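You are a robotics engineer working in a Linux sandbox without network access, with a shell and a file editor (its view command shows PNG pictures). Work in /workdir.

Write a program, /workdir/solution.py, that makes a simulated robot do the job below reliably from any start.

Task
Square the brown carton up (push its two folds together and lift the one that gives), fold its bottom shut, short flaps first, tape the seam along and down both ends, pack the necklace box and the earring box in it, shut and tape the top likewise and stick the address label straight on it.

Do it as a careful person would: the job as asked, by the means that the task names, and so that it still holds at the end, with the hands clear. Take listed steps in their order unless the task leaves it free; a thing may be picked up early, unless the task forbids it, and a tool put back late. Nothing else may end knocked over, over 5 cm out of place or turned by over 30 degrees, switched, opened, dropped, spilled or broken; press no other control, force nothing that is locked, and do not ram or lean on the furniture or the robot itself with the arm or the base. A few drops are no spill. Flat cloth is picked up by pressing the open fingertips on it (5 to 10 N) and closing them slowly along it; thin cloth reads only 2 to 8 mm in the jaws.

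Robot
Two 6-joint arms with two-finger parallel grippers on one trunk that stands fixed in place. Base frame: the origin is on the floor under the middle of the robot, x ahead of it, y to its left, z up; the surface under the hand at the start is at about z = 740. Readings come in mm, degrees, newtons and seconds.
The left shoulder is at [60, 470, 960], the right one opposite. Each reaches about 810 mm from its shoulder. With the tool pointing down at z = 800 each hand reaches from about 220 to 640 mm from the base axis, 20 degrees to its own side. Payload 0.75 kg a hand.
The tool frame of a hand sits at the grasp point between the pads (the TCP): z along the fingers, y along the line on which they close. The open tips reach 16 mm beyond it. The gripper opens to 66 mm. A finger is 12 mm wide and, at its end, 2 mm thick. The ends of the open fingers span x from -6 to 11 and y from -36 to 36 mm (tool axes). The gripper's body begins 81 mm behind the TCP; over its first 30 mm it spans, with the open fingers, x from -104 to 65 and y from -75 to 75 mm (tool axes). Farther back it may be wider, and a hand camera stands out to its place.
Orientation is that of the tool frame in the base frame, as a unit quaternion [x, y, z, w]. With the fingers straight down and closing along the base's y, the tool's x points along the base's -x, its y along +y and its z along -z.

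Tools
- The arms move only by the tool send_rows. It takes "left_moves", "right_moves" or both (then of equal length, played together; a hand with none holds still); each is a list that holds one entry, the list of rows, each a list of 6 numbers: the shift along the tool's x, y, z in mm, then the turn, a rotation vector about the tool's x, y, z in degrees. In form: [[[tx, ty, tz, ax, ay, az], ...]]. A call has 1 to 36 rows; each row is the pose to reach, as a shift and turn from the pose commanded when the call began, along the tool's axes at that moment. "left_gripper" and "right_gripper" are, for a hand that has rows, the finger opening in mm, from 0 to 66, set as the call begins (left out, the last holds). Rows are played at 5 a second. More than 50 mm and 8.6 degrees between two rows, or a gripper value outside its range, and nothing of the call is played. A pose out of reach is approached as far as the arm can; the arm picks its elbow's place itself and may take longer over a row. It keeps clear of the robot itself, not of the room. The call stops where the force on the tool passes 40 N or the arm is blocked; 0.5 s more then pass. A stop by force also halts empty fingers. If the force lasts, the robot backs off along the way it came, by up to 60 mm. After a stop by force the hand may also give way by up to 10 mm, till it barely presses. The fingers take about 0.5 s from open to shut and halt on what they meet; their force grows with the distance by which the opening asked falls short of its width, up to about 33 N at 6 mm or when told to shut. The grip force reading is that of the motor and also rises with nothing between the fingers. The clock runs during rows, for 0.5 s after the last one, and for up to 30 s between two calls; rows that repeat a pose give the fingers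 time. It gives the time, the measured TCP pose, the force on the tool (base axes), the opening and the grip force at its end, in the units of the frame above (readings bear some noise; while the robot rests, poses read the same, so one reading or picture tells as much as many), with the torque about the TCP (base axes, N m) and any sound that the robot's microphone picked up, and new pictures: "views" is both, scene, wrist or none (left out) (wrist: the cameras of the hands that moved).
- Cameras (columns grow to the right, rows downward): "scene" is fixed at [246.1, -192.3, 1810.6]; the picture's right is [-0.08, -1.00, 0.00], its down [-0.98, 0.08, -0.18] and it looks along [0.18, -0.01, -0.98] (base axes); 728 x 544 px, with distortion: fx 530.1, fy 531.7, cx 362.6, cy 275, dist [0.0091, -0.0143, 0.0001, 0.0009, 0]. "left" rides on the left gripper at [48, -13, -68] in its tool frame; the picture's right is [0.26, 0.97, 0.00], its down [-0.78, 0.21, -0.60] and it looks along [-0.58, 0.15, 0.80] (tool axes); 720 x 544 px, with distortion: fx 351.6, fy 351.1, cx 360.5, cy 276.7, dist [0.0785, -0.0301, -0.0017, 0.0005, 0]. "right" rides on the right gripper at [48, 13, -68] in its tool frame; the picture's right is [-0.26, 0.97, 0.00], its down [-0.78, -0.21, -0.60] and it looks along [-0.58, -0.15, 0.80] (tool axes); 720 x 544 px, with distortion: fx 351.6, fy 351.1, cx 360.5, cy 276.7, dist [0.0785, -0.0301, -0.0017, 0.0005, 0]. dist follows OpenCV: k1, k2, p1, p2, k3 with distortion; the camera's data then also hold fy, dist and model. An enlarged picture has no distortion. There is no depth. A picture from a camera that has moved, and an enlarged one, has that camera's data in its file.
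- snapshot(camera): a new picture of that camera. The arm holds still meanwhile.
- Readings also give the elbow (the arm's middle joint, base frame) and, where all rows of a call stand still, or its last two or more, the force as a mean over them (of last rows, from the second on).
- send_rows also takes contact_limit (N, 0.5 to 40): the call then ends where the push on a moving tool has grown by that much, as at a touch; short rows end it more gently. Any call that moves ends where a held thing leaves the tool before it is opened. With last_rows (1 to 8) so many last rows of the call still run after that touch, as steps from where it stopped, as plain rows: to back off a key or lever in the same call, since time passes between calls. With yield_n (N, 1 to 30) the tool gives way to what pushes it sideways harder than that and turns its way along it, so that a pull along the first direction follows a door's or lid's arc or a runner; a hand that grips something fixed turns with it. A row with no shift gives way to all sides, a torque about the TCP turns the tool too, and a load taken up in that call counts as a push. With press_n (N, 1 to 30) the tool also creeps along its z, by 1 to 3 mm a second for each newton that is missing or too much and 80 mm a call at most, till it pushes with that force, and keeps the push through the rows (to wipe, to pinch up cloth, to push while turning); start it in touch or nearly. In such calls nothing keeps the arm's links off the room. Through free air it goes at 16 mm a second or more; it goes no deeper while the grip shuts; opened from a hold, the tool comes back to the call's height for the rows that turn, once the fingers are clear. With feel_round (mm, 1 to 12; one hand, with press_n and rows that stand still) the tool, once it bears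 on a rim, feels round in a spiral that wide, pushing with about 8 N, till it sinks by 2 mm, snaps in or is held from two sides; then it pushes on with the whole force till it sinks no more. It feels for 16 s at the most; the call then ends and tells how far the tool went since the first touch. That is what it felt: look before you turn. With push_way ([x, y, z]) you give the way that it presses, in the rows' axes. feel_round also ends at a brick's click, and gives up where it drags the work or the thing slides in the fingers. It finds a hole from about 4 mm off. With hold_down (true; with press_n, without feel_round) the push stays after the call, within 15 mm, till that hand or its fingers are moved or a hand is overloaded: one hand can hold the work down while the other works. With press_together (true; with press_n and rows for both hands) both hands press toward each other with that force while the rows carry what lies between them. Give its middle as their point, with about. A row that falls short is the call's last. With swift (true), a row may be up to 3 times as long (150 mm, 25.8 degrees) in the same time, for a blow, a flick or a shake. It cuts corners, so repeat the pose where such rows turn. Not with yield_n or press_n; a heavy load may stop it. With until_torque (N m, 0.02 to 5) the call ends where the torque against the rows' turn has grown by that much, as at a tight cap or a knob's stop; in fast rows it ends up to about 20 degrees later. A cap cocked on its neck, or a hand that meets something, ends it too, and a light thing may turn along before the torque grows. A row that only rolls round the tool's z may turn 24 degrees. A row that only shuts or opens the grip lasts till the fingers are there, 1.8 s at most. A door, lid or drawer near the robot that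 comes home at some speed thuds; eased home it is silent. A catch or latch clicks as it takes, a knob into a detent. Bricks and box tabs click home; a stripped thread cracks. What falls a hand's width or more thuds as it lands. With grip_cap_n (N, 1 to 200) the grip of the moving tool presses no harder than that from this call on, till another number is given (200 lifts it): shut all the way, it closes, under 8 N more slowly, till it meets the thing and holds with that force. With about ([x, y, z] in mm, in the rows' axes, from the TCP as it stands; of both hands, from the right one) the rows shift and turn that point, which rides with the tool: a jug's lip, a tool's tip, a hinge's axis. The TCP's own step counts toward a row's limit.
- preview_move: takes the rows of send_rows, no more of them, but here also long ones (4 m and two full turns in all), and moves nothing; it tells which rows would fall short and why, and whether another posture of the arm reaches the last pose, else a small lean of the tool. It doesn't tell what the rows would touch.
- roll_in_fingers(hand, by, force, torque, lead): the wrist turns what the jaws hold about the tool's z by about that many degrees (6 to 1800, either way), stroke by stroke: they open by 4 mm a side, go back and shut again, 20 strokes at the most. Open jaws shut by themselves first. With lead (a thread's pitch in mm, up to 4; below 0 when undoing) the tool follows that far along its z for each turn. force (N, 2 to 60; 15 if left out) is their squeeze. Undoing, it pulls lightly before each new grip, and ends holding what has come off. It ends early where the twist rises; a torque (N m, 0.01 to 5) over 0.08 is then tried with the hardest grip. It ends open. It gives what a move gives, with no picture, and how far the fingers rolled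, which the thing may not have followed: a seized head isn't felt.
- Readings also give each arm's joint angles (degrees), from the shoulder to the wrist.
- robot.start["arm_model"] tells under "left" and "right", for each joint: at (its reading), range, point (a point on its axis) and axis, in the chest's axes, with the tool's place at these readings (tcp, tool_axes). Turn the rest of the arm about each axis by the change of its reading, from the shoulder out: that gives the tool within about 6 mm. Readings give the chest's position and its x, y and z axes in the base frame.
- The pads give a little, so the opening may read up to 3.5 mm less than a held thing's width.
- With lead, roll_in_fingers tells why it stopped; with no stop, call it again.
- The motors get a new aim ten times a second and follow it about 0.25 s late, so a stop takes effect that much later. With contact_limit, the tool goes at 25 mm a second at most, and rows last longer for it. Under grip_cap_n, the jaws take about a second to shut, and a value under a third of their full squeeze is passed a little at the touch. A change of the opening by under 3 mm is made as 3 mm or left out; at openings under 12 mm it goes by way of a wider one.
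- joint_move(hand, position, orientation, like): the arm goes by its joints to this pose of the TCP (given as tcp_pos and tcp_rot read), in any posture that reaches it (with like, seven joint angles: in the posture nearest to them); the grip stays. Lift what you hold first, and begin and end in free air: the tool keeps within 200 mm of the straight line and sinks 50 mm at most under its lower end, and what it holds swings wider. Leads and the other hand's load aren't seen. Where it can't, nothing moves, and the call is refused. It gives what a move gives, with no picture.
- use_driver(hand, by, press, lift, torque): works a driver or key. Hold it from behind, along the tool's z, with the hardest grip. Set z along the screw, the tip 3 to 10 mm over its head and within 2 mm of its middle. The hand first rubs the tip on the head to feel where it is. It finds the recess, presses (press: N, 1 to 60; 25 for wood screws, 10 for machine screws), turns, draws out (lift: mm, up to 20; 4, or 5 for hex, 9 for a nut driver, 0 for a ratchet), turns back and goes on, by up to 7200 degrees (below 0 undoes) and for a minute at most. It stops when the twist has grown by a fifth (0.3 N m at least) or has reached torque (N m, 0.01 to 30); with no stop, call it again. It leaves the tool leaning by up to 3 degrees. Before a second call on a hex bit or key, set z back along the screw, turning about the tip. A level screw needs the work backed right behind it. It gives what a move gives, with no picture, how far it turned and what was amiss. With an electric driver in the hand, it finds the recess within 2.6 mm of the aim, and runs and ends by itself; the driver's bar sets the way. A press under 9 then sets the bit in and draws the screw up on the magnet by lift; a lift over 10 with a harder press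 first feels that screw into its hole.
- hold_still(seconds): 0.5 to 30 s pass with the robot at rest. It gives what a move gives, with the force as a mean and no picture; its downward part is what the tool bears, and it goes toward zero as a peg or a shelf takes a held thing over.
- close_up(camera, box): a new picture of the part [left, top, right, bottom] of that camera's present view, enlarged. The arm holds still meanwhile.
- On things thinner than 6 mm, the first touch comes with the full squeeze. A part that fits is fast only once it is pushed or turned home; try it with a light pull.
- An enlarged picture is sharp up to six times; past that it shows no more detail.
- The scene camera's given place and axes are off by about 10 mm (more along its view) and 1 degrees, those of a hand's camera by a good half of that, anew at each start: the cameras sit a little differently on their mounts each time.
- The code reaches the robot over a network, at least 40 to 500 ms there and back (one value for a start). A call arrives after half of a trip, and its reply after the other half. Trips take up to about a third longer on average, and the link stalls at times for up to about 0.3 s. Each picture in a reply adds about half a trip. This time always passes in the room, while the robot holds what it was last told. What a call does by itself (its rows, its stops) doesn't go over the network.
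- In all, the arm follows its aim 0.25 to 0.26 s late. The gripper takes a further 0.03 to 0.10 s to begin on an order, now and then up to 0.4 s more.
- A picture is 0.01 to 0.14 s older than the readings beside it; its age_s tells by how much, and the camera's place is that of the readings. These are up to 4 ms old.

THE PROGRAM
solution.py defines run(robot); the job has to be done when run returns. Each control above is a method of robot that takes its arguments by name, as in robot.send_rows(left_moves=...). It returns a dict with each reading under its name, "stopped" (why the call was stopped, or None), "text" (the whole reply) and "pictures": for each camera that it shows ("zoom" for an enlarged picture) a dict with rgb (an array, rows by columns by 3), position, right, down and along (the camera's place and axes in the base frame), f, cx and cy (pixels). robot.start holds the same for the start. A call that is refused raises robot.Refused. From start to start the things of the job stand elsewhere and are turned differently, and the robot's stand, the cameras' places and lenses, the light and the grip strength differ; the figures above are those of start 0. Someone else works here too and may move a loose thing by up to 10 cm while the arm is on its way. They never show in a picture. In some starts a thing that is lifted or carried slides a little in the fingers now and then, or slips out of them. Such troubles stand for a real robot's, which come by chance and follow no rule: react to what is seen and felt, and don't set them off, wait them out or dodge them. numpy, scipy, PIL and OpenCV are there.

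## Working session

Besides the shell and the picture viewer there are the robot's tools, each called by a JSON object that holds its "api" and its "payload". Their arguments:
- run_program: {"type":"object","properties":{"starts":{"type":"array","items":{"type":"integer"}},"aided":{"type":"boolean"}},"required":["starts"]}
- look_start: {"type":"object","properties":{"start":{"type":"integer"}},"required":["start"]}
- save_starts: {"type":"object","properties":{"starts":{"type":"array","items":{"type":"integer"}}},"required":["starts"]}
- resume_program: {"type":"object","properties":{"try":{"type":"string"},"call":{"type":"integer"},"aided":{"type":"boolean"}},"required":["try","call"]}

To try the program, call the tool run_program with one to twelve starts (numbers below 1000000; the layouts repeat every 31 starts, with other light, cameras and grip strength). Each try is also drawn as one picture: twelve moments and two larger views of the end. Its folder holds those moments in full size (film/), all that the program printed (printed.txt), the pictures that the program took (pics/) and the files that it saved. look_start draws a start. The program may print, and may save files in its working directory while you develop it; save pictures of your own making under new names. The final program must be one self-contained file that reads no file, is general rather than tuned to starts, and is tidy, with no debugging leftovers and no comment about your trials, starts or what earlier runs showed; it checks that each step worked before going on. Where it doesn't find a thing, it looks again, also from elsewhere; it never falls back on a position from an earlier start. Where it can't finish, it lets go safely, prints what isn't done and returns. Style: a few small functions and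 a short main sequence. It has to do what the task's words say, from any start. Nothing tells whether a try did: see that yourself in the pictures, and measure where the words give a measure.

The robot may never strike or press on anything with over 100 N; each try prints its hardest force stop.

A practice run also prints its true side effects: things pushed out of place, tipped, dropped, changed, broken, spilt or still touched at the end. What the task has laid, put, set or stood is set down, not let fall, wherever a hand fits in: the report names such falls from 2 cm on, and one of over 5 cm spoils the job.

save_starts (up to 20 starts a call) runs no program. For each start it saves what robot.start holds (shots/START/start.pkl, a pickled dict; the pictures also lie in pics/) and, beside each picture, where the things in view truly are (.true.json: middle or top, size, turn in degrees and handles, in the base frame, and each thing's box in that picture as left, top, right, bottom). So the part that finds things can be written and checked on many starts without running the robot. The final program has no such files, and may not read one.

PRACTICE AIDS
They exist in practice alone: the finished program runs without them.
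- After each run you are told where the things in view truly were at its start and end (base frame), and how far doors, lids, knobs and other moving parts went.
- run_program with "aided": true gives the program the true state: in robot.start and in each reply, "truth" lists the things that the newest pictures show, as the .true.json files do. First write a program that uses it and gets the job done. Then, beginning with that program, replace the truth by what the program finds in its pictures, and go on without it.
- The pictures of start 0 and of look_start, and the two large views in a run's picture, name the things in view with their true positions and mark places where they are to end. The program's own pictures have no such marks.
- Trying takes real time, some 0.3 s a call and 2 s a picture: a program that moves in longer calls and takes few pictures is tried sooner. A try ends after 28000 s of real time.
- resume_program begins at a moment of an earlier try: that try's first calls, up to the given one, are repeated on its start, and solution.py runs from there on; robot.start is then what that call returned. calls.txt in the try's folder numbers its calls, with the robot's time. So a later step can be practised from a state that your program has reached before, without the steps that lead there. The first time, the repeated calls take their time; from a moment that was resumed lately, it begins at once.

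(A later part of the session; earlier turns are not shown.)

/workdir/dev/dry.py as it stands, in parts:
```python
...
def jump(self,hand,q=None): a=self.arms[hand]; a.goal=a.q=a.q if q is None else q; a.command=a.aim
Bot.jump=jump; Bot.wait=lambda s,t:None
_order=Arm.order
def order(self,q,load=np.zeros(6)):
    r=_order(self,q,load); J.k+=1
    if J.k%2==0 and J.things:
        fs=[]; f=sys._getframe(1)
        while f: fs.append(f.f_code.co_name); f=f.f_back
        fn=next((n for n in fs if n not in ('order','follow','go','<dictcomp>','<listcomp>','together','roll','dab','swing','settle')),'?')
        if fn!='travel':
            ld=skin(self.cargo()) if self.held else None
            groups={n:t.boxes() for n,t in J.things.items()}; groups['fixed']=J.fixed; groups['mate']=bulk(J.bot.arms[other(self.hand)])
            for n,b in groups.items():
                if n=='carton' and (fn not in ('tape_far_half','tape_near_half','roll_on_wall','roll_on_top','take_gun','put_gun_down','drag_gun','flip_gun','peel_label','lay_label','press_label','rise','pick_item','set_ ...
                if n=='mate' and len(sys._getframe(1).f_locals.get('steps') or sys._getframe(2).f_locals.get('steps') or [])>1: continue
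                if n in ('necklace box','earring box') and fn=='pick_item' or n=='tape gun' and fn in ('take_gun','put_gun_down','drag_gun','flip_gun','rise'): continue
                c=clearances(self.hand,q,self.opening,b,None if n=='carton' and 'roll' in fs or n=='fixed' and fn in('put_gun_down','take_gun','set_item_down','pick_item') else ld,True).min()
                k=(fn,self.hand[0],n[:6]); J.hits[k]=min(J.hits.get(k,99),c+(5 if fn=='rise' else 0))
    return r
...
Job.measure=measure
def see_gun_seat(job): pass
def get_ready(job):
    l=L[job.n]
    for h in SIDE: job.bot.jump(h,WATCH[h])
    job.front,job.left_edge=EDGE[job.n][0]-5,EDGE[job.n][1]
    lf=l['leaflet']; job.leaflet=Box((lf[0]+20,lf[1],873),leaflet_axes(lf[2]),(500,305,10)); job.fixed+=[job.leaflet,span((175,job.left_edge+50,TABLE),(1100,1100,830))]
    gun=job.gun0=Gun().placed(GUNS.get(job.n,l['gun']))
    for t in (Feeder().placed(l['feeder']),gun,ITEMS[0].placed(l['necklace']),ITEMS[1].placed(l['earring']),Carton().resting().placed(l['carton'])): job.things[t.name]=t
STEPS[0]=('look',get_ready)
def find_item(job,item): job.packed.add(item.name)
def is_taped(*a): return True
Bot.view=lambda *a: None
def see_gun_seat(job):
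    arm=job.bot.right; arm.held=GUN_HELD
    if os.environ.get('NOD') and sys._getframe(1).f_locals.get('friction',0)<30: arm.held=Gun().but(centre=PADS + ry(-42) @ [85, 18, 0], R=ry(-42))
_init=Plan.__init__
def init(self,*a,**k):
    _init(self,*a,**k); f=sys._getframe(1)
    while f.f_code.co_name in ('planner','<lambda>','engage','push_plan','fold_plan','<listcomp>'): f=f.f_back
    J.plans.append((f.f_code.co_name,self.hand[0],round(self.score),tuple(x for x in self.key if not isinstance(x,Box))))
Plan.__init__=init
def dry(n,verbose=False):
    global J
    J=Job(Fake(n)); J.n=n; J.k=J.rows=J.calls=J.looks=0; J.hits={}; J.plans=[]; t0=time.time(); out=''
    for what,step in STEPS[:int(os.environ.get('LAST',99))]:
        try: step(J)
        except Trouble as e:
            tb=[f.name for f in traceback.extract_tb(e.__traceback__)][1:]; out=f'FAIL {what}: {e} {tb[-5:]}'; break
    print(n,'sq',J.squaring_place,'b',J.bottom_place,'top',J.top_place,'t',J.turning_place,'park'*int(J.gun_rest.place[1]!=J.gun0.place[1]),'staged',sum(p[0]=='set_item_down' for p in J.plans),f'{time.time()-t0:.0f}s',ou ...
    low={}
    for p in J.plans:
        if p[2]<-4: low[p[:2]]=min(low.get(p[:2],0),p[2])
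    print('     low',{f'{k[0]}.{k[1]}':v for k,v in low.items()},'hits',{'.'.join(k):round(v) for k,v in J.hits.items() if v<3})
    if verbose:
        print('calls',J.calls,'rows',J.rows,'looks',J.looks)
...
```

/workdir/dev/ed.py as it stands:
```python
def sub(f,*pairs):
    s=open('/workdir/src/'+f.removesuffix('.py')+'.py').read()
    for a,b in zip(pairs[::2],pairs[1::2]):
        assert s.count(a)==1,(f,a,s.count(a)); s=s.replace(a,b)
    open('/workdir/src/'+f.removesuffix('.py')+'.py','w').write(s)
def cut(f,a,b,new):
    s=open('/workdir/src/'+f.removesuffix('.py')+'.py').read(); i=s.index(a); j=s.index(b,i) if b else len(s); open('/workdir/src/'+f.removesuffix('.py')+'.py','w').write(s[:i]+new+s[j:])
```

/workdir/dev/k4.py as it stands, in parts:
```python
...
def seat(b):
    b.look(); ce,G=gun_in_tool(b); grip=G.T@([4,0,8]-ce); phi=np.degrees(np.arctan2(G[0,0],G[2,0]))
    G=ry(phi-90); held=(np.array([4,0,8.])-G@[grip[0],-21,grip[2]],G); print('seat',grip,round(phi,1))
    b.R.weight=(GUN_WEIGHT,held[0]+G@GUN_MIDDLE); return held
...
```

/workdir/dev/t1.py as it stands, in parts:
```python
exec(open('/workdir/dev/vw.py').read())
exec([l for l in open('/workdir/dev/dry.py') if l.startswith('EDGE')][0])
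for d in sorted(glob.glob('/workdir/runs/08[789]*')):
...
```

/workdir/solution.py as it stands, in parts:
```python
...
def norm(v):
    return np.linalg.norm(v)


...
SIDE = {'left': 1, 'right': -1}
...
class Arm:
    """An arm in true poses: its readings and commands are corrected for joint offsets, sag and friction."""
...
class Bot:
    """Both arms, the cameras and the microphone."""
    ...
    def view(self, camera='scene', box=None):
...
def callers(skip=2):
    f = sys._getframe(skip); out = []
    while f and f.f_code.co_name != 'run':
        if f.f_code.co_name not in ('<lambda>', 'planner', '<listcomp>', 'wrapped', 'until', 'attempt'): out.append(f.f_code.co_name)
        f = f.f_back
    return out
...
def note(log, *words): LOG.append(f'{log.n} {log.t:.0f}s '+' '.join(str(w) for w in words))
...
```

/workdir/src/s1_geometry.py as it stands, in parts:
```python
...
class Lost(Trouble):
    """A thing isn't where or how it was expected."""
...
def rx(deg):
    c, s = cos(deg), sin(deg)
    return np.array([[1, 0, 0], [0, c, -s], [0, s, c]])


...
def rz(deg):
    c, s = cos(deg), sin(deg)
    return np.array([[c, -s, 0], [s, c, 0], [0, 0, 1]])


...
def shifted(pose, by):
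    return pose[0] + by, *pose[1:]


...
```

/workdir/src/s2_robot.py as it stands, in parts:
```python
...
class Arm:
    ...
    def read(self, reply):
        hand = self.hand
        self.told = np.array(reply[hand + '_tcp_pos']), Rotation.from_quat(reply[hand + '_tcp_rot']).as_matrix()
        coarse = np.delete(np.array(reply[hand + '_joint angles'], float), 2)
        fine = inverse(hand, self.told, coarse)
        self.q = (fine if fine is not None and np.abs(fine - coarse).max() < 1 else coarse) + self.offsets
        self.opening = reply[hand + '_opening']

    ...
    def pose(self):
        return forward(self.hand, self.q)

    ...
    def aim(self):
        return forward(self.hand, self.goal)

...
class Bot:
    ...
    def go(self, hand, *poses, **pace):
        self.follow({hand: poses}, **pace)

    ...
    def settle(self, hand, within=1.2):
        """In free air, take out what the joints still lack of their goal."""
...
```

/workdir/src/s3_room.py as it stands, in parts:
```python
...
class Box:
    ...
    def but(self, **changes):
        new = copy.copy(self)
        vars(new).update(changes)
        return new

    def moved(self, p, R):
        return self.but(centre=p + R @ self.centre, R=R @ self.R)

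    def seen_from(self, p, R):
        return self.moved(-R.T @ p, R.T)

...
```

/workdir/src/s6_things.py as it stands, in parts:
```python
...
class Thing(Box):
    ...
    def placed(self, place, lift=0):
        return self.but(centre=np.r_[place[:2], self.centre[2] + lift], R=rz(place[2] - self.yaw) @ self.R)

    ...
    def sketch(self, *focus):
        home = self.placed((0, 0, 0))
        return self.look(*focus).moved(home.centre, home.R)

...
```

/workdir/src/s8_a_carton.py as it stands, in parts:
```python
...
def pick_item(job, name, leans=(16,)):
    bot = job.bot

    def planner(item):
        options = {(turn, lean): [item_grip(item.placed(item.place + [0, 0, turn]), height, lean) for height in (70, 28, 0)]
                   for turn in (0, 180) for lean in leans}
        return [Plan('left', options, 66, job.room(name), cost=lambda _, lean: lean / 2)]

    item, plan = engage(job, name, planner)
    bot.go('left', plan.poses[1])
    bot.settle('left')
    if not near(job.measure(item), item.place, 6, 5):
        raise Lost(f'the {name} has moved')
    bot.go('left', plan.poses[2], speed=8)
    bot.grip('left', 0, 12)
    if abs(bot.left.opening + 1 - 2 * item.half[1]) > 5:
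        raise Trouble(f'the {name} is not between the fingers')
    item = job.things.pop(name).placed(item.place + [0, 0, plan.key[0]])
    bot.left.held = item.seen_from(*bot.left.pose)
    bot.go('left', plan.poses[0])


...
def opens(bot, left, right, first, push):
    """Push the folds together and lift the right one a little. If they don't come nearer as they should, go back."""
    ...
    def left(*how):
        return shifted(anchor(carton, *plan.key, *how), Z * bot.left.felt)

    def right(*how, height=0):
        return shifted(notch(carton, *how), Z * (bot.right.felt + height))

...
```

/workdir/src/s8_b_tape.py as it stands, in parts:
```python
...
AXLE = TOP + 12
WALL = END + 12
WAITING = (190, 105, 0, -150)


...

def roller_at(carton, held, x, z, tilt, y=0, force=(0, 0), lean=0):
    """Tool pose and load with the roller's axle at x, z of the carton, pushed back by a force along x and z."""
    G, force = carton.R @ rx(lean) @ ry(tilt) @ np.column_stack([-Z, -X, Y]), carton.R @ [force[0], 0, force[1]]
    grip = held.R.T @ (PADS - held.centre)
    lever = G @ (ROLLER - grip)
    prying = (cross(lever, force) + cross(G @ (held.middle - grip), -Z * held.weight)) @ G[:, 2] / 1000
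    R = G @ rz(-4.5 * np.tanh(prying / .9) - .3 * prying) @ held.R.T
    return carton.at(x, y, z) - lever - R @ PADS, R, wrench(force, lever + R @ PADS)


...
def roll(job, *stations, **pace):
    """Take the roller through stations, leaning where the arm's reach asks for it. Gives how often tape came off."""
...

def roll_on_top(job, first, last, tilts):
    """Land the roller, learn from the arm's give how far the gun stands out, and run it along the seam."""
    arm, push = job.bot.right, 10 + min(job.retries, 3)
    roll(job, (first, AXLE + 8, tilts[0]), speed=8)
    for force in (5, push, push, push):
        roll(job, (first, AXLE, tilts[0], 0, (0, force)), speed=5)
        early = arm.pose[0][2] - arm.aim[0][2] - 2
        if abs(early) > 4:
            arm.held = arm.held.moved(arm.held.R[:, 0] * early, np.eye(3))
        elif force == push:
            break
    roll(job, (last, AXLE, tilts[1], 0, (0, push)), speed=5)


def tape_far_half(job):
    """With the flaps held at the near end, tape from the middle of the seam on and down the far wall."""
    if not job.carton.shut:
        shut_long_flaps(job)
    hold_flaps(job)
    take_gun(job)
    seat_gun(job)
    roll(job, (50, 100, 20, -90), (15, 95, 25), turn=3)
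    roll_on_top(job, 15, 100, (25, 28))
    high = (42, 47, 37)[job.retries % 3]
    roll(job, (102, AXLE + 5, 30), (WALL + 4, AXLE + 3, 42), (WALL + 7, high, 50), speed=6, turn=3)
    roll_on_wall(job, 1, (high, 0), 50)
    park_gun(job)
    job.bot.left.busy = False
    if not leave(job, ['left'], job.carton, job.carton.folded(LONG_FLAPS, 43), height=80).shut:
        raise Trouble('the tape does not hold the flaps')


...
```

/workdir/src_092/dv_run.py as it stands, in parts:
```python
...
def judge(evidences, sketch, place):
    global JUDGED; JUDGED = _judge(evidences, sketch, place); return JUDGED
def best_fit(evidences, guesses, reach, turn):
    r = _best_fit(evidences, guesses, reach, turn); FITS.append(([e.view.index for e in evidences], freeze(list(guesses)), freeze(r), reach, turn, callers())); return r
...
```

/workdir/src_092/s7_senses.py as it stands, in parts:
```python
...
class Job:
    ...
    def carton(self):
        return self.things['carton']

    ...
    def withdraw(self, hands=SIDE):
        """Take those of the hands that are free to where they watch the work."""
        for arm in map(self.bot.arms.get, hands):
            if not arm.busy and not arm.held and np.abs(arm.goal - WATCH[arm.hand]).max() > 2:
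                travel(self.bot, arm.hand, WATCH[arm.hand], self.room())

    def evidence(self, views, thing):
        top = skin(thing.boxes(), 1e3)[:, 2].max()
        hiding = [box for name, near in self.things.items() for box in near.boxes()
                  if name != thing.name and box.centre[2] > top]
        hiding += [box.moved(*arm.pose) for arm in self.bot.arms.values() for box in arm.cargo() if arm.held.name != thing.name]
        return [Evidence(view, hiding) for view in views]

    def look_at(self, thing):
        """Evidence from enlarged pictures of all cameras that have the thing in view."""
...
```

```bash
cd /workdir && grep -h "pick_item" runs/092_start*/log.txt | grep " F" | sed 's/ \+/ /g' | cut -c1-130 | awk '{print}' | head -90
```

```text
83 199s F12 engage<pick_item neckla [457. 185. -62.] q0.97 s1.7 rls err [-8.1 1.1 0.4]
89 205s F13 pick_item<clear_the_way neckla [457. 185. -62.] q0.94 s1.6 rls err [-8.1 1.5 0.4]
80 193s F12 engage<pick_item neckla [400. 144. 34.] q0.75 s2.4 rls err [ 3.3 -3.9 0. ]
85 197s F13 pick_item<clear_the_way neckla [400. 144. 34.] q0.73 s2.1 rls err [ 2.6 -3.9 0. ]
81 219s F12 engage<pick_item neckla [375. 184. -40.] q0.92 s2.1 rls err [-2.3 -0.8 -0.4]
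86 225s F13 pick_item<clear_the_way neckla [377. 182. -40.] q0.92 s1.8 rls err [ 0.3 -3.4 0.1]
425 1193s F52 engage<pick_item neckla [298. 209. 1.] q0.98 s1.5 rls err [ 0.7 -2.2 -0. ]
432 1202s F53 pick_item<pack_item neckla [298. 209. 0.] q0.94 s1.4 rls err [ 0.7 -2.2 -0.5]
459 1260s F56 engage<pick_item earrin [332. 292. 21.] q0.84 s2.5 rls err [-0.2 -2. 1.3]
465 1268s F57 pick_item<pack_item earrin [331. 292. 20.] q0.76 s1.9 rls err [-0.6 -2.4 0.4]
83 257s F12 engage<pick_item neckla [402. -27. -17.] q0.89 s1.8 rls err [ 5.4 -1.4 0.4]
88 264s F13 pick_item<clear_the_way neckla [406. -29. -17.] q0.76 s1.5 rls err [ 8.6 -2.8 0.4]
78 211s F12 engage<pick_item neckla [347. 139. -16.] q0.96 s2.0 rls err [-2.6 2.5 1.4]
85 219s F13 pick_item<clear_the_way neckla [347. 138. -17.] q0.91 s1.8 rls err [-2.8 1.9 0.2]
516 1402s F67 engage<pick_item neckla [342. 349. -90.] q0.89 s1.1 rls err [-1.6 2.8 0.7]
522 1409s F68 pick_item<pack_item neckla [344. 347. -91.] q0.82 s0.9 rls err [-0.4 1. 0.4]
549 1464s F71 engage<pick_item earrin [448. 308. -18.] q0.73 s1.6 rls err [-3.3 1.4 -0.2]
556 1472s F72 pick_item<pack_item earrin [448. 310. -18.] q0.64 s1.4 rls err [-2.9 2.8 -0.2]
82 208s F12 engage<pick_item neckla [349. 119. 40.] q0.93 s1.6 rls err [ 5.4 -1.8 0.4]
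89 215s F13 pick_item<clear_the_way neckla [349. 120. 41.] q0.88 s1.2 rls err [ 5.4 -1.4 0.9]
394 990s F46 engage<pick_item neckla [388. 329. -45.] q0.91 s1.9 rls err [ 5.8 -1.6 0. ]
401 998s F47 pick_item<pack_item neckla [388. 330. -45.] q0.90 s1.7 rls err [ 5.8 -1.2 0.5]
431 1047s F51 engage<pick_item earrin [337. 187. 25.] q0.81 s1.9 rlsrls err [4.9 0.9 0.2]
436 1060s F52 engage<pick_item earrin [338. 185. 25.] q0.88 s0.7 rls err [ 6.3 -0.9 0.2]
442 1066s F53 pick_item<pack_item earrin [338. 185. 25.] q0.80 s0.9 rls err [ 6.3 -0.9 0.2]
81 192s F12 engage<pick_item neckla [414. 80. -25.] q0.92 s2.4 rls err [-1. 1.9 -0.5]
88 199s F13 pick_item<clear_the_way neckla [413. 80. -24.] q0.88 s2.0 rls err [-1.8 1.9 0.2]
543 1358s F68 engage<pick_item neckla [451. 216. -46.] q0.86 s1.3 rls err [ 1. 3.8 -1. ]
550 1365s F69 pick_item<pack_item neckla [447. 212. -45.] q0.83 s1.0 rls err [-3.1 0.3 -0.5]
578 1423s F72 engage<pick_item earrin [335. 200. -60.] q0.70 s1.6 rls err [-2. 0.3 -0.4]
585 1429s F73 pick_item<pack_item earrin [336. 200. -60.] q0.72 s1.1 rls err [-1.3 0.1 -0.4]
82 200s F12 engage<pick_item neckla [432. 104. -20.] q0.87 s1.5 rls err [-3.7 2.5 -0.3]
89 206s F13 pick_item<clear_the_way neckla [434. 101. -20.] q0.84 s1.4 rls err [-2.2 0.1 -0.3]
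483 1198s F55 engage<pick_item neckla [324. 232. -90.] q0.78 s1.3 rls err [ 0.5 -1.9 0.4]
490 1205s F56 pick_item<pack_item neckla [324. 233. -90.] q0.79 s0.9 rls err [ 1. -1.5 -0.1]
515 1255s F59 engage<pick_item earrin [420. 249. -16.] q0.88 s0.8 rls err [ 1.1 1.3 -0.6]
520 1260s F60 pick_item<pack_item earrin [420. 248. -16.] q0.74 s0.9 rls err [ 1.1 0.1 -0.6]
81 229s F12 engage<pick_item neckla [341. 102. -26.] q0.83 s1.7 rls err [-4.6 7.4 0.5]
88 239s F13 pick_item<clear_the_way neckla [343. 101. -26.] q0.86 s1.5 rls err [-2.9 6.4 0.9]
400 1152s F48 engage<pick_item neckla [266. 208. -91.] q0.86 s1.5 rls err [-2.2 7.3 0. ]
406 1160s F49 pick_item<pack_item neckla [266. 209. -91.] q0.83 s1.1 rls err [-2.2 8.1 0. ]
430 1220s F52 engage<pick_item earrin [350. 216. -7.] q0.78 s1.3 rls err [-3.1 3.5 0.3]
434 1226s F53 pick_item<pack_item earrin [350. 216. -7.] q0.75 s1.4 rls err [-3.5 3.5 0.3]
80 208s F12 engage<pick_item neckla [361. 119. -31.] q0.79 s2.4 rls err [-5.3 -0.4 -0.5]
87 216s F13 pick_item<clear_the_way neckla [362. 117. -30.] q0.80 s2.0 rls err [-4.3 -1.6 0.2]
437 1152s F52 engage<pick_item neckla [290. 164. -45.] q0.88 s2.0 rls err [-3.8 -0.4 -1. ]
442 1158s F53 pick_item<pack_item neckla [290. 163. -45.] q0.83 s1.7 rls err [-3.5 -0.8 -0.5]
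467 1210s F56 engage<pick_item earrin [342. 282. 20.] q0.74 s2.7 rls err [ 0.8 0.2 -0.6]
472 1215s F57 pick_item<pack_item earrin [339. 281. 21.] q0.68 s2.5 rls err [-1.8 -0.6 0.3]
83 229s F12 engage<pick_item earrin [379. 51. 95.] q0.76 s1.7 rls err [-3.6 2. 0.1]
88 234s F13 pick_item<clear_the_way earrin [379. 51. 95.] q0.63 s1.3 rls err [-4. 1.6 0.1]
108 276s F15 engage<pick_item neckla [290. 44. 85.] q0.87 s1.4 rls err [-2.9 -0.1 0.4]
115 285s F16 pick_item<clear_the_way neckla [289. 36. 85.] q0.71 s1.1 rls err [-3.7 -7.8 0.1]
137 343s F21 engage<pick_item neckla [290. 48. 85.] q0.87 s1.4 rls err [-2.9 4.1 0.1]
144 351s F22 pick_item<clear_the_way neckla [290. 48. 85.] q0.87 s1.1 rls err [-2.9 4. 0.2]
461 1268s F58 engage<pick_item neckla [264. 153. -89.] q0.83 s1.0 rls err [-3.1 0.5 1. ]
466 1275s F59 pick_item<pack_item neckla [264. 152. -89.] q0.80 s0.8 rls err [-3.1 0.2 0.6]
493 1334s F62 engage<pick_item earrin [368. 209. 0.] q0.72 s1.0 rls err [0.7 1.4 1. ]
497 1339s F63 pick_item<pack_item earrin [368. 210. -1.] q0.72 s1.0 rls err [0.7 1.7 0.3]
84 228s F12 engage<pick_item earrin [423. 66. 16.] q0.79 s1.9 rls err [1.6 3.5 1.1]
90 235s F13 pick_item<clear_the_way earrin [422. 67. 14.] q0.73 s1.7 rls err [ 1.2 4.7 -1.1]
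418 1176s F51 engage<pick_item neckla [385. 227. 43.] q0.92 s0.6 rls err [2.5 3.8 0.4]
423 1182s F52 pick_item<pack_item neckla [379. 223. 43.] q0.89 s0.6 rls err [-3.2 -0. 0.4]
450 1232s F57 engage<pick_item neckla [385. 227. 43.] q0.90 s0.7 rls err [2.5 4.1 0.4]
455 1239s F58 pick_item<pack_item neckla [379. 223. 43.] q0.89 s0.6 rls err [-2.8 0.3 0.4]
482 1288s F63 engage<pick_item neckla [385. 227. 43.] q0.92 s0.6 rls err [2.7 3.5 0.4]
489 1296s F64 pick_item<pack_item neckla [380. 224. 43.] q0.90 s0.6 rls err [-2.2 1.2 0.4]
516 1355s F67 engage<pick_item earrin [476. 193. -46.] q0.91 s0.7 rls err [2.8 1.8 0.1]
521 1361s F68 pick_item<pack_item earrin [477. 192. -45.] q0.85 s0.9 rls err [3.6 0.6 1. ]
```

```bash
cd /workdir && cat > /tmp/e7.py <<'EOF'
exec(open('dev/ed.py').read())
sub('s8_b_tape', "WAITING = (190, 105, 0, -150)\n", "WAITING, SHOWING = (190, 105, 0, -150), (70, 120, 45, -150)\n")
cut('s8_b_tape', 'def see_gun_seat(job):', 'def roller_at(', '''def see_gun_seat(job):
    """See how the gun has slid and turned in the plane between the fingers. It may be pried out of that plane a little."""
    arm = job.bot.right
    job.bot.settle('right')
    gun = arm.held.moved(*arm.pose)
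    plane = gun.centre, gun.R @ rx(-90)
    evidences = [evidence.seen_from(*plane) for evidence in job.look_at(gun)]
    gun = gun.seen_from(*plane)
    pried = [gun.but(centre=gun.R @ (rz(angle) - np.eye(3)) @ [88, 18, 0], R=gun.R @ rz(angle)) for angle in (-5, -2.5, 0, 2.5, 5)]
    seen = best_fit(evidences, pried, 25, 15)
    quality, share = judge(evidences, seen.sketch(), seen.place)
    if quality < .3 or share < .75:
        raise Lost('the tape gun is not seen in the hand')
    arm.held = gun.placed(seen.place).moved(*plane).seen_from(*arm.pose)


def seat_gun(job):
    """See the waiting gun's seat. If it hangs too crosswise to resist prying, tip the hand till it swings in."""
    arm, axis = job.bot.right, job.carton.R
    job.withdraw()
    for friction in (18, 24, 30, None):
        try:
            see_gun_seat(job)
        except Lost:
            roll(job, SHOWING, turn=3)
            see_gun_seat(job)
        roll(job, WAITING, turn=3)
        (p, R), slant = arm.aim, np.degrees(np.arccos(arm.held.R[2, 0]))
        if slant < 39.5 or not friction:
            return
        job.bot.go('right', (p, axis @ rx(34 - slant - friction) @ axis.T @ R), (p, R), turn=3)


''')
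cut('s8_b_tape', 'def roll_on_top(', 'def tape_far_half(', '''def land_roller(job, x, tilt, push):
    """Press the roller on the seam and learn from the arm's give how far the gun stands out of the hand."""
    arm = job.bot.right
    roll(job, (x, AXLE + 8, tilt), speed=8)
    for force in (5, push, push, push):
        roll(job, (x, AXLE, tilt, 0, (0, force)), speed=5)
        early = arm.pose[0][2] - arm.aim[0][2] - 2
        if abs(early) > 3:
            arm.held = arm.held.moved(arm.held.R[:, 0] * early, np.eye(3))
        elif force == push:
            return


def roll_on_top(job, first, last, tilts):
    """Run the roller along the seam, harder each time, till the tape is heard to come off."""
    for push in np.array([10.5, 12.5, 14.5]) + min(job.retries, 2):
        land_roller(job, first, tilts[0], push)
        if roll(job, (last, AXLE, tilts[1], 0, (0, push)), speed=5) >= 2:
            return
        roll(job, (last, AXLE + 14, tilts[1]), speed=8)


''')
sub('s7_senses', "box.centre[2] > top]", "box.centre[2] > top + 10]")
sub('s8_a_carton', "item.place, 6, 5)", "item.place, 10, 6)")
EOF
python3 /tmp/e7.py; python3 - <<'EOF'
s=open('/workdir/dev/dry.py').read()
s=s.replace("Bot.jump=jump;","Bot.feel_table=lambda s,h,p: s.go(h,shifted(p,Z*8),shifted(p,Z*-3),shifted(p,Z*8))\nBot.jump=jump;")
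s=s.replace("if os.environ.get('NOD') and sys._getframe(1).f_locals.get('friction',0)<30:","if os.environ.get('NOD') and not sys.exc_info()[0]: raise Lost('x')\n    if os.environ.get('NOD') and (sys._getframe(1).f_locals.get('friction') or 99)<30:")
s=s.replace("'roll_on_wall','roll_on_top',","'roll_on_wall','roll_on_top','land_roller','seat_gun',")
open('/workdir/dev/dry.py','w').write(s)
EOF
time OMP_NUM_THREADS=1 NOD=1 python3 dev/dry.py -v 11 2>&1 | head -60
```

```text
11 sq [ 480. -129.  -85.] b [415. -85. -50.] top [415. -40. -50.] t [410. -90. -86.]  staged 1 50s 
     low {} hits {'lay_label.l.carton': -1}
calls 329 rows 4330.0 looks 61
    ('drag_gun', 'r', 27, (1, 0))
    ('pick_item', 'l', 20, (180, 16))
    ('set_item_down', 'l', 21, ())
    ('square_up', 'l', 14, (0,))
    ('square_up', 'r', 20, ())
    ('move_by_flap', 'r', 16, (0, 0, -20, -1))
    ('move_by_flap', 'r', 26, (0, -20, 0, -1))
    ('fold_short_flaps', 'l', -1, (0, (55, 70), -90))
    ('fold_short_flaps', 'r', -3, (0, (60, 80), 90))
    ('crimp', 'r', 14, (20, 10, -1))
    ('crimp', 'r', 14, (-20, 10, 1))
    ('shut_long_flaps', 'l', 12, (40, (35, 45), 180))
    ('seam_plan', 'l', 11, (-30, 38, 180))
    ('shut_long_flaps', 'r', 12, (-20, (35, 45), 90))
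    ('seam_plan', 'l', 11, (-30, 38, 180))
    ('drag_gun', 'r', 26, (1, 0))
    ('steady_plan', 'l', 3, (0, 25, -50, 45, -90))
    ('peer', 'r', 29, (0, -90))
    ('peer', 'l', 30, (0, 0))
    ('clasp', 'l', 13, ((0, 10), 0))
    ('clasp', 'r', 11, ((-20, 35), 0))
    ('clasp', 'l', 16, (1, 0))
    ('clasp', 'r', 5, (1, 0))
    ('move_by_flap', 'r', 27, (0, -20, 0, -1))
    ('spread_long_flaps', 'l', 9, (60, (55, 55), -90))
    ('spread_long_flaps', 'r', 13, (0, (65, 65), 90))
    ('pick_item', 'l', 8, (0, 16))
    ('pack_item', 'l', -3, ())
    ('pick_item', 'l', 7, (180, 16))
    ('pack_item', 'l', -1, ())
    ('fold_short_flaps', 'l', 6, (20, (55, 70), -90))
    ('fold_short_flaps', 'r', 9, (0, (55, 70), 180))
    ('crimp', 'r', 18, (20, 10, -1))
    ('crimp', 'r', 15, (-20, 10, 1))
    ('shut_long_flaps', 'l', 11, (40, (35, 45), 180))
    ('seam_plan', 'l', 11, (-30, 38, 180))
    ('shut_long_flaps', 'r', 9, (-20, (35, 45), 90))
    ('seam_plan', 'l', 11, (-30, 38, 180))
    ('drag_gun', 'r', 26, (1, 0))
    ('steady_plan', 'l', 3, (0, 25, -50, 55, -90))
    ('peer', 'r', 29, (0, -90))
    ('peer', 'l', 30, (0, 0))
    ('laying_plan', 'l', 9, ())
    ('laying_plan', 'l', 9, ())
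    ('laying_plan', 'l', 7, ())
    ('laying_plan', 'l', 7, ())
    ('laying_plan', 'l', 4, ())
    ('laying_plan', 'l', 4, ())
    ('laying_plan', 'l', 5, ())
    ('laying_plan', 'l', 5, ())
    ('laying_plan', 'l', 6, ())
    ('laying_plan', 'l', 6, ())
    ('laying_plan', 'l', 5, ())
    ('laying_plan', 'l', 5, ())
    ('laying_plan', 'l', 6, ())
    ('laying_plan', 'l', 6, ())
    ('laying_plan', 'l', 6, ())
real	0m50.609s
user	0m46.496s
sys	0m4.007s
```

```bash
cd /workdir && (OMP_NUM_THREADS=1 python3 dev/dry.py > /tmp/dry.txt 2>&1; echo done >> /tmp/dry.txt) & sleep 570; cat /tmp/dry.txt
```

```text
1 sq [ 465. -280.  -90.] b [395. -85. -50.] top [395. -40. -50.] t [410. -90. -86.]  staged 2 58s 
     low {} hits {'sweep': 3, 'lay_label.l.carton': -1}
0 sq [ 465. -280.  -90.] b [395. -85. -50.] top [395. -40. -50.] t [410. -90. -86.]  staged 2 63s 
     low {'drag_flat.l': -22, 'peel_label.l': -7} hits {'peel_label.l.carton': -2, 'lay_label.l.carton': -1}
2 sq [ 465. -190.  -90.] b [395. -85. -50.] top [395. -40. -50.] t [410. -90. -86.]  staged 1 52s 
     low {} hits {'lay_label.l.carton': -2}
3 sq [ 465. -280.  -90.] b [395. -85. -50.] top [395. -40. -50.] t [410. -90. -86.]  staged 1 53s 
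     low {} hits {'lay_label.l.carton': -2}
4 sq [ 465. -180.  -90.] b [395. -85. -50.] top [395. -40. -50.] t [410. -90. -86.]  staged 1 52s 
     low {} hits {'lay_label.l.carton': -1}
5 sq [ 465. -280.  -90.] b [395. -85. -50.] top [395. -50. -50.] t [ 410. -210.  -86.]  staged 1 53s 
     low {} hits {'lay_label.l.carton': 0}
6 sq [ 465. -190.  -90.] b [395. -85. -50.] top [395. -40. -50.] t [410. -90. -86.]  staged 1 49s 
     low {} hits {'lay_label.l.carton': -2}
7 sq [ 465. -170.  -90.] b [395. -85. -50.] top [395. -40. -50.] t [410. -90. -86.]  staged 1 57s 
     low {} hits {'lay_label.l.carton': -1}
8 sq [ 465. -290.  -90.] b [395. -85. -50.] top [375. -40. -50.] t [410. -90. -86.]  staged 2 57s 
     low {'clasp.l': -9} hits {'clasp.l.label ': -5, 'lay_label.l.carton': -2}
9 sq [ 465. -280.  -90.] b [395. -85. -50.] top [395. -40. -50.] t [410. -90. -86.]  staged 1 54s 
     low {'drag_flat.l': -22} hits {'lay_label.l.carton': -1}
10 sq [439. -87. -81.] b [395. -85. -50.] top [395. -40. -50.] t [410. -90. -86.]  staged 1 49s 
     low {} hits {'lay_label.l.carton': -1}
11 sq [ 480. -129.  -85.] b [415. -85. -50.] top [415. -40. -50.] t [410. -90. -86.]  staged 1 49s 
     low {} hits {'lay_label.l.carton': -1}
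12 sq [ 465. -190.  -80.] b [395. -85. -50.] top [395. -40. -50.] t [410. -90. -86.]  staged 1 53s 
     low {} hits {'lay_label.l.carton': -2}
13 sq [ 450. -200.  -90.] b [395. -85. -50.] top [395. -40. -50.] t [410. -90. -86.]  staged 2 66s 
     low {'pick_item.l': -7} hits {'pick_item.l.label ': 2, 'lay_label.l.carton': -1}
14 sq [ 465. -190.  -90.] b [395. -85. -50.] top [395. -40. -50.] t [410. -90. -86.]  staged 1 63s 
     low {} hits {'lay_label.l.carton': 0}
15 sq [ 465. -190.  -90.] b [395. -85. -50.] top [395. -40. -50.] t [410. -90. -86.]  staged 1 63s 
     low {} hits {'lay_label.l.carton': -1}
16 sq [ 465. -200.  -80.] b [395. -85. -50.] top [395. -40. -50.] t [410. -90. -86.]  staged 1 72s 
     low {} hits {'lay_label.l.carton': -1}
17 sq [ 465. -180.  -90.] b [395. -85. -50.] top [395. -40. -50.] t [410. -90. -86.]  staged 2 59s 
     low {} hits {'lay_label.l.carton': -2}
18 sq [ 465. -280.  -90.] b [395. -85. -50.] top [395. -40. -50.] t [410. -90. -86.]  staged 1 61s 
     low {} hits {'lay_label.l.carton': -1}
```

```bash
cd /workdir && sleep 330; tail -n +39 /tmp/dry.txt; grep -h "plan drag_flat l" runs/092_start*/log.txt
```

```text
19 sq [ 430. -177.  -84.] b [395. -85. -50.] top [395. -40. -50.] t [410. -90. -86.]  staged 2 63s 
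     low {} hits {'lay_label.l.carton': -2}
20 sq [ 450. -200.  -90.] b [395. -85. -50.] top [395. -40. -50.] t [410. -90. -86.]  staged 2 64s 
     low {} hits {'lay_label.l.carton': -2}
21 sq [ 405. -360.  -90.] b [ 385. -125.  -50.] top [365. -60. -50.] t [ 410. -210.  -86.]  staged 1 95s 
     low {'drag_flat.l': -20, 'move_by_flap.r': -6} hits {'peel_label.l.carton': -2, 'lay_label.l.carton': 0}
22 sq [ 465. -190.  -90.] b [395. -85. -50.] top [395. -40. -50.] t [410. -90. -86.]  staged 1 57s 
     low {} hits {'lay_label.l.carton': -2}
23 sq [ 465. -280.  -90.] b [395. -85. -50.] top [395. -40. -50.] t [ 410. -105.  -86.]  staged 2 63s 
     low {} hits {'lay_label.l.carton': -1}
24 sq [ 450. -200.  -90.] b [395. -85. -50.] top [395. -40. -50.] t [410. -90. -86.]  staged 0 61s 
     low {} hits {'lay_label.l.carton': -2}
25 sq [ 465. -200.  -70.] b [395. -85. -50.] top [395. -40. -50.] t [410. -90. -86.]  staged 1 67s 
     low {} hits {'lay_label.l.carton': 0}
26 sq [ 465. -280.  -90.] b [395. -85. -50.] top [395. -40. -50.] t [410. -90. -86.]  staged 2 75s 
     low {'pick_item.l': -6} hits {'peel_label.l.fixed': 0, 'lay_label.l.carton': 0}
27 sq [ 425. -141.  -83.] b [395. -85. -50.] top [395. -40. -50.] t [410. -90. -86.]  staged 1 57s 
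     low {} hits {'lay_label.l.carton': -1}
28 sq [ 450. -200.  -90.] b [395. -85. -50.] top [395. -40. -50.] t [410. -90. -86.]  staged 2 67s 
     low {} hits {'lay_label.l.carton': 0}
97 219s     plan drag_flat l 1 (-150,30,50,90)
360 894s     plan drag_flat l 2 (-150,30,50,-90)
507 1294s     plan drag_flat l 2 (-150,30,50,-90)
650 1688s     plan drag_flat l 2 (-150,30,50,-90)
665 1755s     plan drag_flat l 3 (-150,30,50,-90)
99 253s     plan drag_flat l 13 (-150,30,75,90)
103 296s     plan drag_flat l -21 (-150,100,42,-90)
98 244s     plan drag_flat l 14 (-150,30,60,90)
171 376s     plan drag_flat l 10 (-150,30,75,-90)
224 554s     plan drag_flat l 14 (-150,30,60,-90)
190 418s     plan drag_flat l 0 (-150,100,60,-90)
104 232s     plan drag_flat l 14 (-150,30,75,90)
102 272s     plan drag_flat l 12 (-150,30,75,90)
101 244s     plan drag_flat l 12 (-150,30,75,90)
158 384s     plan drag_flat l -2 (-150,100,60,-90)
104 263s     plan drag_flat l -22 (-50,100,42,90)
119 303s     plan drag_flat l 0 (-150,100,60,-90)
```

```bash
cd /workdir && tail -n 5 /tmp/dry.txt; cat > src/dv_b1.py <<'EOF'
_lift = lift_fold
def lift_fold(bot, left, right, angles, *a):
    _lift(bot, left, right, angles, *a)
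    if angles[-1] in (15, 31):
        bot.view(); T = bot.robot.last; w = T.get('left wall') or T.get('right wall') or {}
        note(bot.robot, '    sq', angles[-1], a, w.get('now'), T.get('brown carton', {}).get('centre'), 'give %.1f' % (norm(bot.left.pose[0] - bot.right.pose[0]) - norm(bot.left.aim[0] - bot.right.aim[0])),
             'felt %.1f %.1f' % (bot.left.felt, bot.right.felt), *(f'{h[0]}e{a.pose[0]-a.aim[0]}' for h, a in bot.arms.items()))
_call = Bot.call
def call(self, control, **k):
    r = _call(self, control, **k)
    if control == 'send_rows':
        for h in SIDE:
            f = norm(r[h + '_wrist_force'])
            if f > 29: note(self.robot, '    force', h, round(f), 'J3', round(self.arms[h].q[2]), [c for c in callers() if c not in ('play', 'follow', 'go', 'roll', 'call')][:2])
    return r
Bot.call = call
EOF
RECOVER=4 EXTRA=b1 ./mkr && python3 -c "import ast;ast.parse(open('solution.py').read())" && rm -rf src_093 && cp -r src src_093
```

```text
     low {} hits {'lay_label.l.carton': -1}
28 sq [ 450. -200.  -90.] b [395. -85. -50.] top [395. -40. -50.] t [410. -90. -86.]  staged 2 67s 
     low {} hits {'lay_label.l.carton': 0}
29 sq [ 465. -190.  -90.] b [395. -85. -50.] top [395. -40. -50.] t [410. -90. -86.]  staged 1 63s 
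     low {} hits {'lay_label.l.carton': 0}
```

```bash
cd /workdir && sed -i "s/f = norm(r\[h + '_wrist_force'\])/f = norm(r.get(h + '_wrist_force', 0))/" src/dv_b1.py && RECOVER=4 EXTRA=b1 ./mkr && grep -c "wrist_force" solution.py
```

```text
1
```

{"api": "run_program", "payload": {"starts": [21,12,11,3,7,15,16,23,25,26,13,0], "aided": true}}

```text
start 21: the program ran to its end; ended at 2212 s after 740 calls; force stops 2, the hardest at 43 N; side effects: none; picture: runs/093_start21/film.png
truly, at the start (base frame, mm): brown carton middle [447.0, -250.0, 742.0], turned -85.0 degrees; necklace box middle [397.0, -26.0, 755.0], turned 73.0 degrees; brown carton inside top [403.0, -254.0, 818.0], turned -85.0 degrees; earring box middle [521.0, 131.0, 757.0], turned 166.0 degrees; address label middle [522.0, -11.0, 815.0], turned -103.0 degrees; brown carton left bottom flap middle [360.0, -228.0, 748.0], turned to 0.0 degrees (shut 90.0, open 0.0); brown carton front bottom flap middle [359.0, -258.0, 742.0], turned to 0.0 degrees (shut 90.0, open 0.0); brown carton left wall middle [445.0, -220.0, 748.0], turned to 2.0 degrees (shut 90.0, open 0.0); brown carton back bottom flap middle [373.0, -407.0, 751.0], turned to 0.0 degrees (shut 90.0, open 0.0); brown carton back wall middle [462.0, -399.0, 751.0], turned to 178.0 degrees (shut 90.0, open 0.0); brown carton left top flap middle [529.0, -212.0, 748.0], turned to 0.0 degrees (shut 90.0, open 0.0); brown carton front top flap middle [536.0, -241.0, 742.0], turned to 0.0 degrees (shut 90.0, open 0.0); label feeder middle [559.0, -19.0, 777.0], turned -103.0 degrees; brown carton back top flap middle [550.0, -391.0, 751.0], turned to 0.0 degrees (shut 90.0, open 0.0)
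truly, at the end (base frame, mm): brown carton middle [432.0, -8.0, 792.0], turned -50.0 degrees; address label middle [403.0, -32.0, 845.0], turned -141.0 degrees
truly, parts that move: brown carton left bottom flap turns from 90 (shut) to 0 (open) degrees: 0 at the start, 0 to 157.9 on the way, 89.7 at the end; brown carton front bottom flap turns from 90 (shut) to 0 (open) degrees: 0 at the start, -2.1 to 90.6 on the way, 90 at the end; brown carton left wall turns from 90 (shut) to 0 (open) degrees: 2 at the start, 2 to 135 on the way, 88.8 at the end; brown carton back bottom flap turns from 90 (shut) to 0 (open) degrees: 0 at the start, -4.1 to 90.7 on the way, 90 at the end; brown carton back wall turns from 90 (shut) to 0 (open) degrees: 178 at the start, 45 to 178 on the way, 91.2 at the end; brown carton left top flap turns from 90 (shut) to 0 (open) degrees: 0 at the start, 0 to 159.1 on the way, 96.6 at the end; brown carton front top flap turns from 90 (shut) to 0 (open) degrees: 0 at the start, -38 to 90.5 on the way, 90.4 at the end; brown carton back top flap turns from 90 (shut) to 0 (open) degrees: 0 at the start, -35.6 to 90.5 on the way, 90.3 at the end
  STOP 555s call 173 stopped in row 20 (right hand): the force on the tool passed its limit at 43 N (the readin
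  call 175 ['square_up', 'go', 'follow', 'play']
Trying again: stopped in row 20 (right hand): the force on the tool passed its limit at 43 N (the readings are from after the stop).
  STOP 1316s call 412 stopped in row 3 (left hand): the force on the tool passed its limit at 40 N (the readings
  call 414 ['turn_over', 'clasp', 'follow', 'play']
Trying again: stopped in row 3 (left hand): the force on the tool passed its limit at 40 N (the readings are from after the stop).
  STOP 1735s call 568 stopped in row 2 (right hand): the held thing left the tool; the commanded pose is now the
ALL STEPS RAN
calls 740 robot s 2204 real s 5393 cpu 568 MB 401

start 12: the program ran to its end; ended at 1745 s after 552 calls; force stops 0; side effects: none; picture: runs/093_start12/film.png
truly, at the start (base frame, mm): brown carton middle [502.0, -131.0, 742.0], turned -117.0 degrees; necklace box middle [397.0, 148.0, 755.0], turned 124.0 degrees; brown carton inside top [462.0, -111.0, 818.0], turned -117.0 degrees; earring box middle [541.0, 213.0, 757.0], turned -92.0 degrees; address label middle [605.0, 92.0, 815.0], turned -95.0 degrees; brown carton back bottom flap middle [356.0, -225.0, 751.0], turned to 0.0 degrees (shut 90.0, open 0.0); brown carton front bottom flap middle [423.0, -91.0, 742.0], turned to 0.0 degrees (shut 90.0, open 0.0); brown carton left bottom flap middle [440.0, -66.0, 748.0], turned to 0.0 degrees (shut 90.0, open 0.0); brown carton back wall middle [435.0, -265.0, 751.0], turned to 178.0 degrees (shut 90.0, open 0.0); brown carton left wall middle [516.0, -104.0, 748.0], turned to 2.0 degrees (shut 90.0, open 0.0); duster middle [435.0, 452.0, 760.0], its own corners [[422.0, 471.0, 741.0], [384.0, 380.0, 746.0], [490.0, 391.0, 741.0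], [491.0, 562.0, 741.0]], 18% lying open; label feeder middle [643.0, 89.0, 777.0], turned -95.0 degrees; brown carton back top flap middle [514.0, -305.0, 751.0], turned to 0.0 degrees (shut 90.0, open 0.0); brown carton left top flap middle [592.0, -142.0, 748.0], turned to 0.0 degrees (shut 90.0, open 0.0); brown carton front top flap middle [582.0, -171.0, 742.0], turned to 0.0 degrees (shut 90.0, open 0.0)
truly, at the end (base frame, mm): brown carton middle [415.0, -81.0, 895.0], turned -82.0 degrees; necklace box middle [412.0, 241.0, 755.0], turned -134.0 degrees; earring box middle [541.0, 213.0, 757.0], turned -92.0 degrees; address label middle [605.0, 92.0, 815.0], turned -95.0 degrees; brown carton front top flap middle [327.0, -93.0, 895.0], turned to 1.1 degrees (shut 90.0, open 0.0); brown carton front bottom flap middle [465.0, -74.0, 857.0], turned to 90.4 degrees (shut 90.0, open 0.0); brown carton left wall middle [400.0, 23.0, 818.0], turned to 88.5 degrees (shut 90.0, open 0.0); brown carton left top flap middle [316.0, 12.0, 818.0], turned to 0.0 degrees (shut 90.0, open 0.0); brown carton right wall middle [430.0, -188.0, 819.0], turned to 88.5 degrees (shut 90.0, open 0.0); brown carton right top flap middle [345.0, -200.0, 819.0], turned to 0.0 degrees (shut 90.0, open 0.0); brown carton back wall middle [415.0, -84.0, 742.0], turned to 91.5 degrees (shut 90.0, open 0.0); brown carton back top flap middle [327.0, -96.0, 743.0], turned to 1.3 degrees (shut 90.0, open 0.0); label feeder middle [643.0, 89.0, 777.0], turned -95.0 degrees
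truly, parts that move: brown carton back bottom flap turns from 90 (shut) to 0 (open) degrees: 0 at the start, -2.6 to 90.5 on the way, 90.4 at the end; brown carton front bottom flap turns from 90 (shut) to 0 (open) degrees: 0 at the start, -2.2 to 90.5 on the way, 90.4 at the end; brown carton left bottom flap turns from 90 (shut) to 0 (open) degrees: 0 at the start, 0 to 155.4 on the way, 92.9 at the end; brown carton back wall turns from 90 (shut) to 0 (open) degrees: 178 at the start, 45 to 178 on the way, 91.5 at the end; brown carton left wall turns from 90 (shut) to 0 (open) degrees: 2 at the start, 2 to 135 on the way, 88.5 at the end; brown carton back top flap turns from 90 (shut) to 0 (open) degrees: 0 at the start, -0.1 to 1.9 on the way, 1.3 at the end; brown carton left top flap turns from 90 (shut) to 0 (open) degrees: 0 at the start, 0 to 0 on the way, 0 at the end; brown carton front top flap turns from 90 (shut) to 0 (open) degrees: 0 at the start, 0 to 4.2 on the way, 1.1 at the end
  call 332 ['release_gun', 'leave', '_logged_measure', 'measure']
Trying again: the tape gun is not seen.
  call 420 ['turn_over', 'leave', '_logged_measure', 'measure']
Trying again: the carton is not seen.
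  call 450 ['recover', 'find', 'search']
Trying again: the carton was not found.
  call 483 ['recover', 'find', 'search']
Trying again: the carton was not found.
  call 516 ['recover', 'find', 'search']
Trying again: the carton was not found.
  call 549 ['recover', 'find', 'search']
FAILED 4 turn the carton over Lost('the carton was not found')
calls 552 robot s 1710 real s 5719 cpu 1927 MB 689

start 11: the program ran to its end; ended at 1632 s after 646 calls; force stops 0; side effects: none; picture: runs/093_start11/film.png
truly, at the start (base frame, mm): brown carton middle [473.0, -54.0, 742.0], turned -85.0 degrees; necklace box middle [465.0, 184.0, 755.0], turned 28.0 degrees; brown carton inside top [429.0, -58.0, 818.0], turned -85.0 degrees; earring box middle [421.0, 330.0, 757.0], turned 130.0 degrees; address label middle [647.0, 123.0, 815.0], turned -95.0 degrees; brown carton left bottom flap middle [386.0, -32.0, 748.0], turned to 0.0 degrees (shut 90.0, open 0.0); brown carton front bottom flap middle [385.0, -62.0, 742.0], turned to 0.0 degrees (shut 90.0, open 0.0); brown carton back bottom flap middle [399.0, -211.0, 751.0], turned to 0.0 degrees (shut 90.0, open 0.0); brown carton left wall middle [470.0, -24.0, 748.0], turned to 2.0 degrees (shut 90.0, open 0.0); brown carton back wall middle [487.0, -203.0, 751.0], turned to 178.0 degrees (shut 90.0, open 0.0); brown carton left top flap middle [555.0, -16.0, 748.0], turned to 0.0 degrees (shut 90.0, open 0.0); brown carton front top flap middle [562.0, -46.0, 742.0], turned to 0.0 degrees (shut 90.0, open 0.0); brown carton back top flap middle [576.0, -195.0, 751.0], turned to 0.0 degrees (shut 90.0, open 0.0)
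truly, at the end (base frame, mm): brown carton middle [483.0, 27.0, 792.0], turned -53.0 degrees; address label middle [454.0, 1.0, 845.0], turned -142.0 degrees
truly, parts that move: brown carton left bottom flap turns from 90 (shut) to 0 (open) degrees: 0 at the start, 0 to 154.6 on the way, 89.7 at the end; brown carton front bottom flap turns from 90 (shut) to 0 (open) degrees: 0 at the start, -2.1 to 90.3 on the way, 90 at the end; brown carton back bottom flap turns from 90 (shut) to 0 (open) degrees: 0 at the start, -3.5 to 90.3 on the way, 90 at the end; brown carton left wall turns from 90 (shut) to 0 (open) degrees: 2 at the start, 2 to 135 on the way, 87.8 at the end; brown carton back wall turns from 90 (shut) to 0 (open) degrees: 178 at the start, 45 to 178 on the way, 92.2 at the end; brown carton left top flap turns from 90 (shut) to 0 (open) degrees: 0 at the start, 0 to 144 on the way, 90 at the end; brown carton front top flap turns from 90 (shut) to 0 (open) degrees: 0 at the start, -33.4 to 90.3 on the way, 90.3 at the end; brown carton back top flap turns from 90 (shut) to 0 (open) degrees: 0 at the start, -39.4 to 90.3 on the way, 90.2 at the end
  STOP 498s call 189 stopped in row 2 (right hand): the held thing left the tool; the commanded pose is now the
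  STOP 499s call 190 stopped (right hand): the held thing left the tool; the commanded pose is now the measured
  STOP 546s call 204 stopped in row 2 (right hand): the held thing left the tool; the commanded pose is now the
ALL STEPS RAN
calls 646 robot s 1628 real s 4308 cpu 462 MB 397

start 3: the program ran to its end; ended at 1850 s after 724 calls; force stops 0; side effects: none; picture: runs/093_start3/film.png
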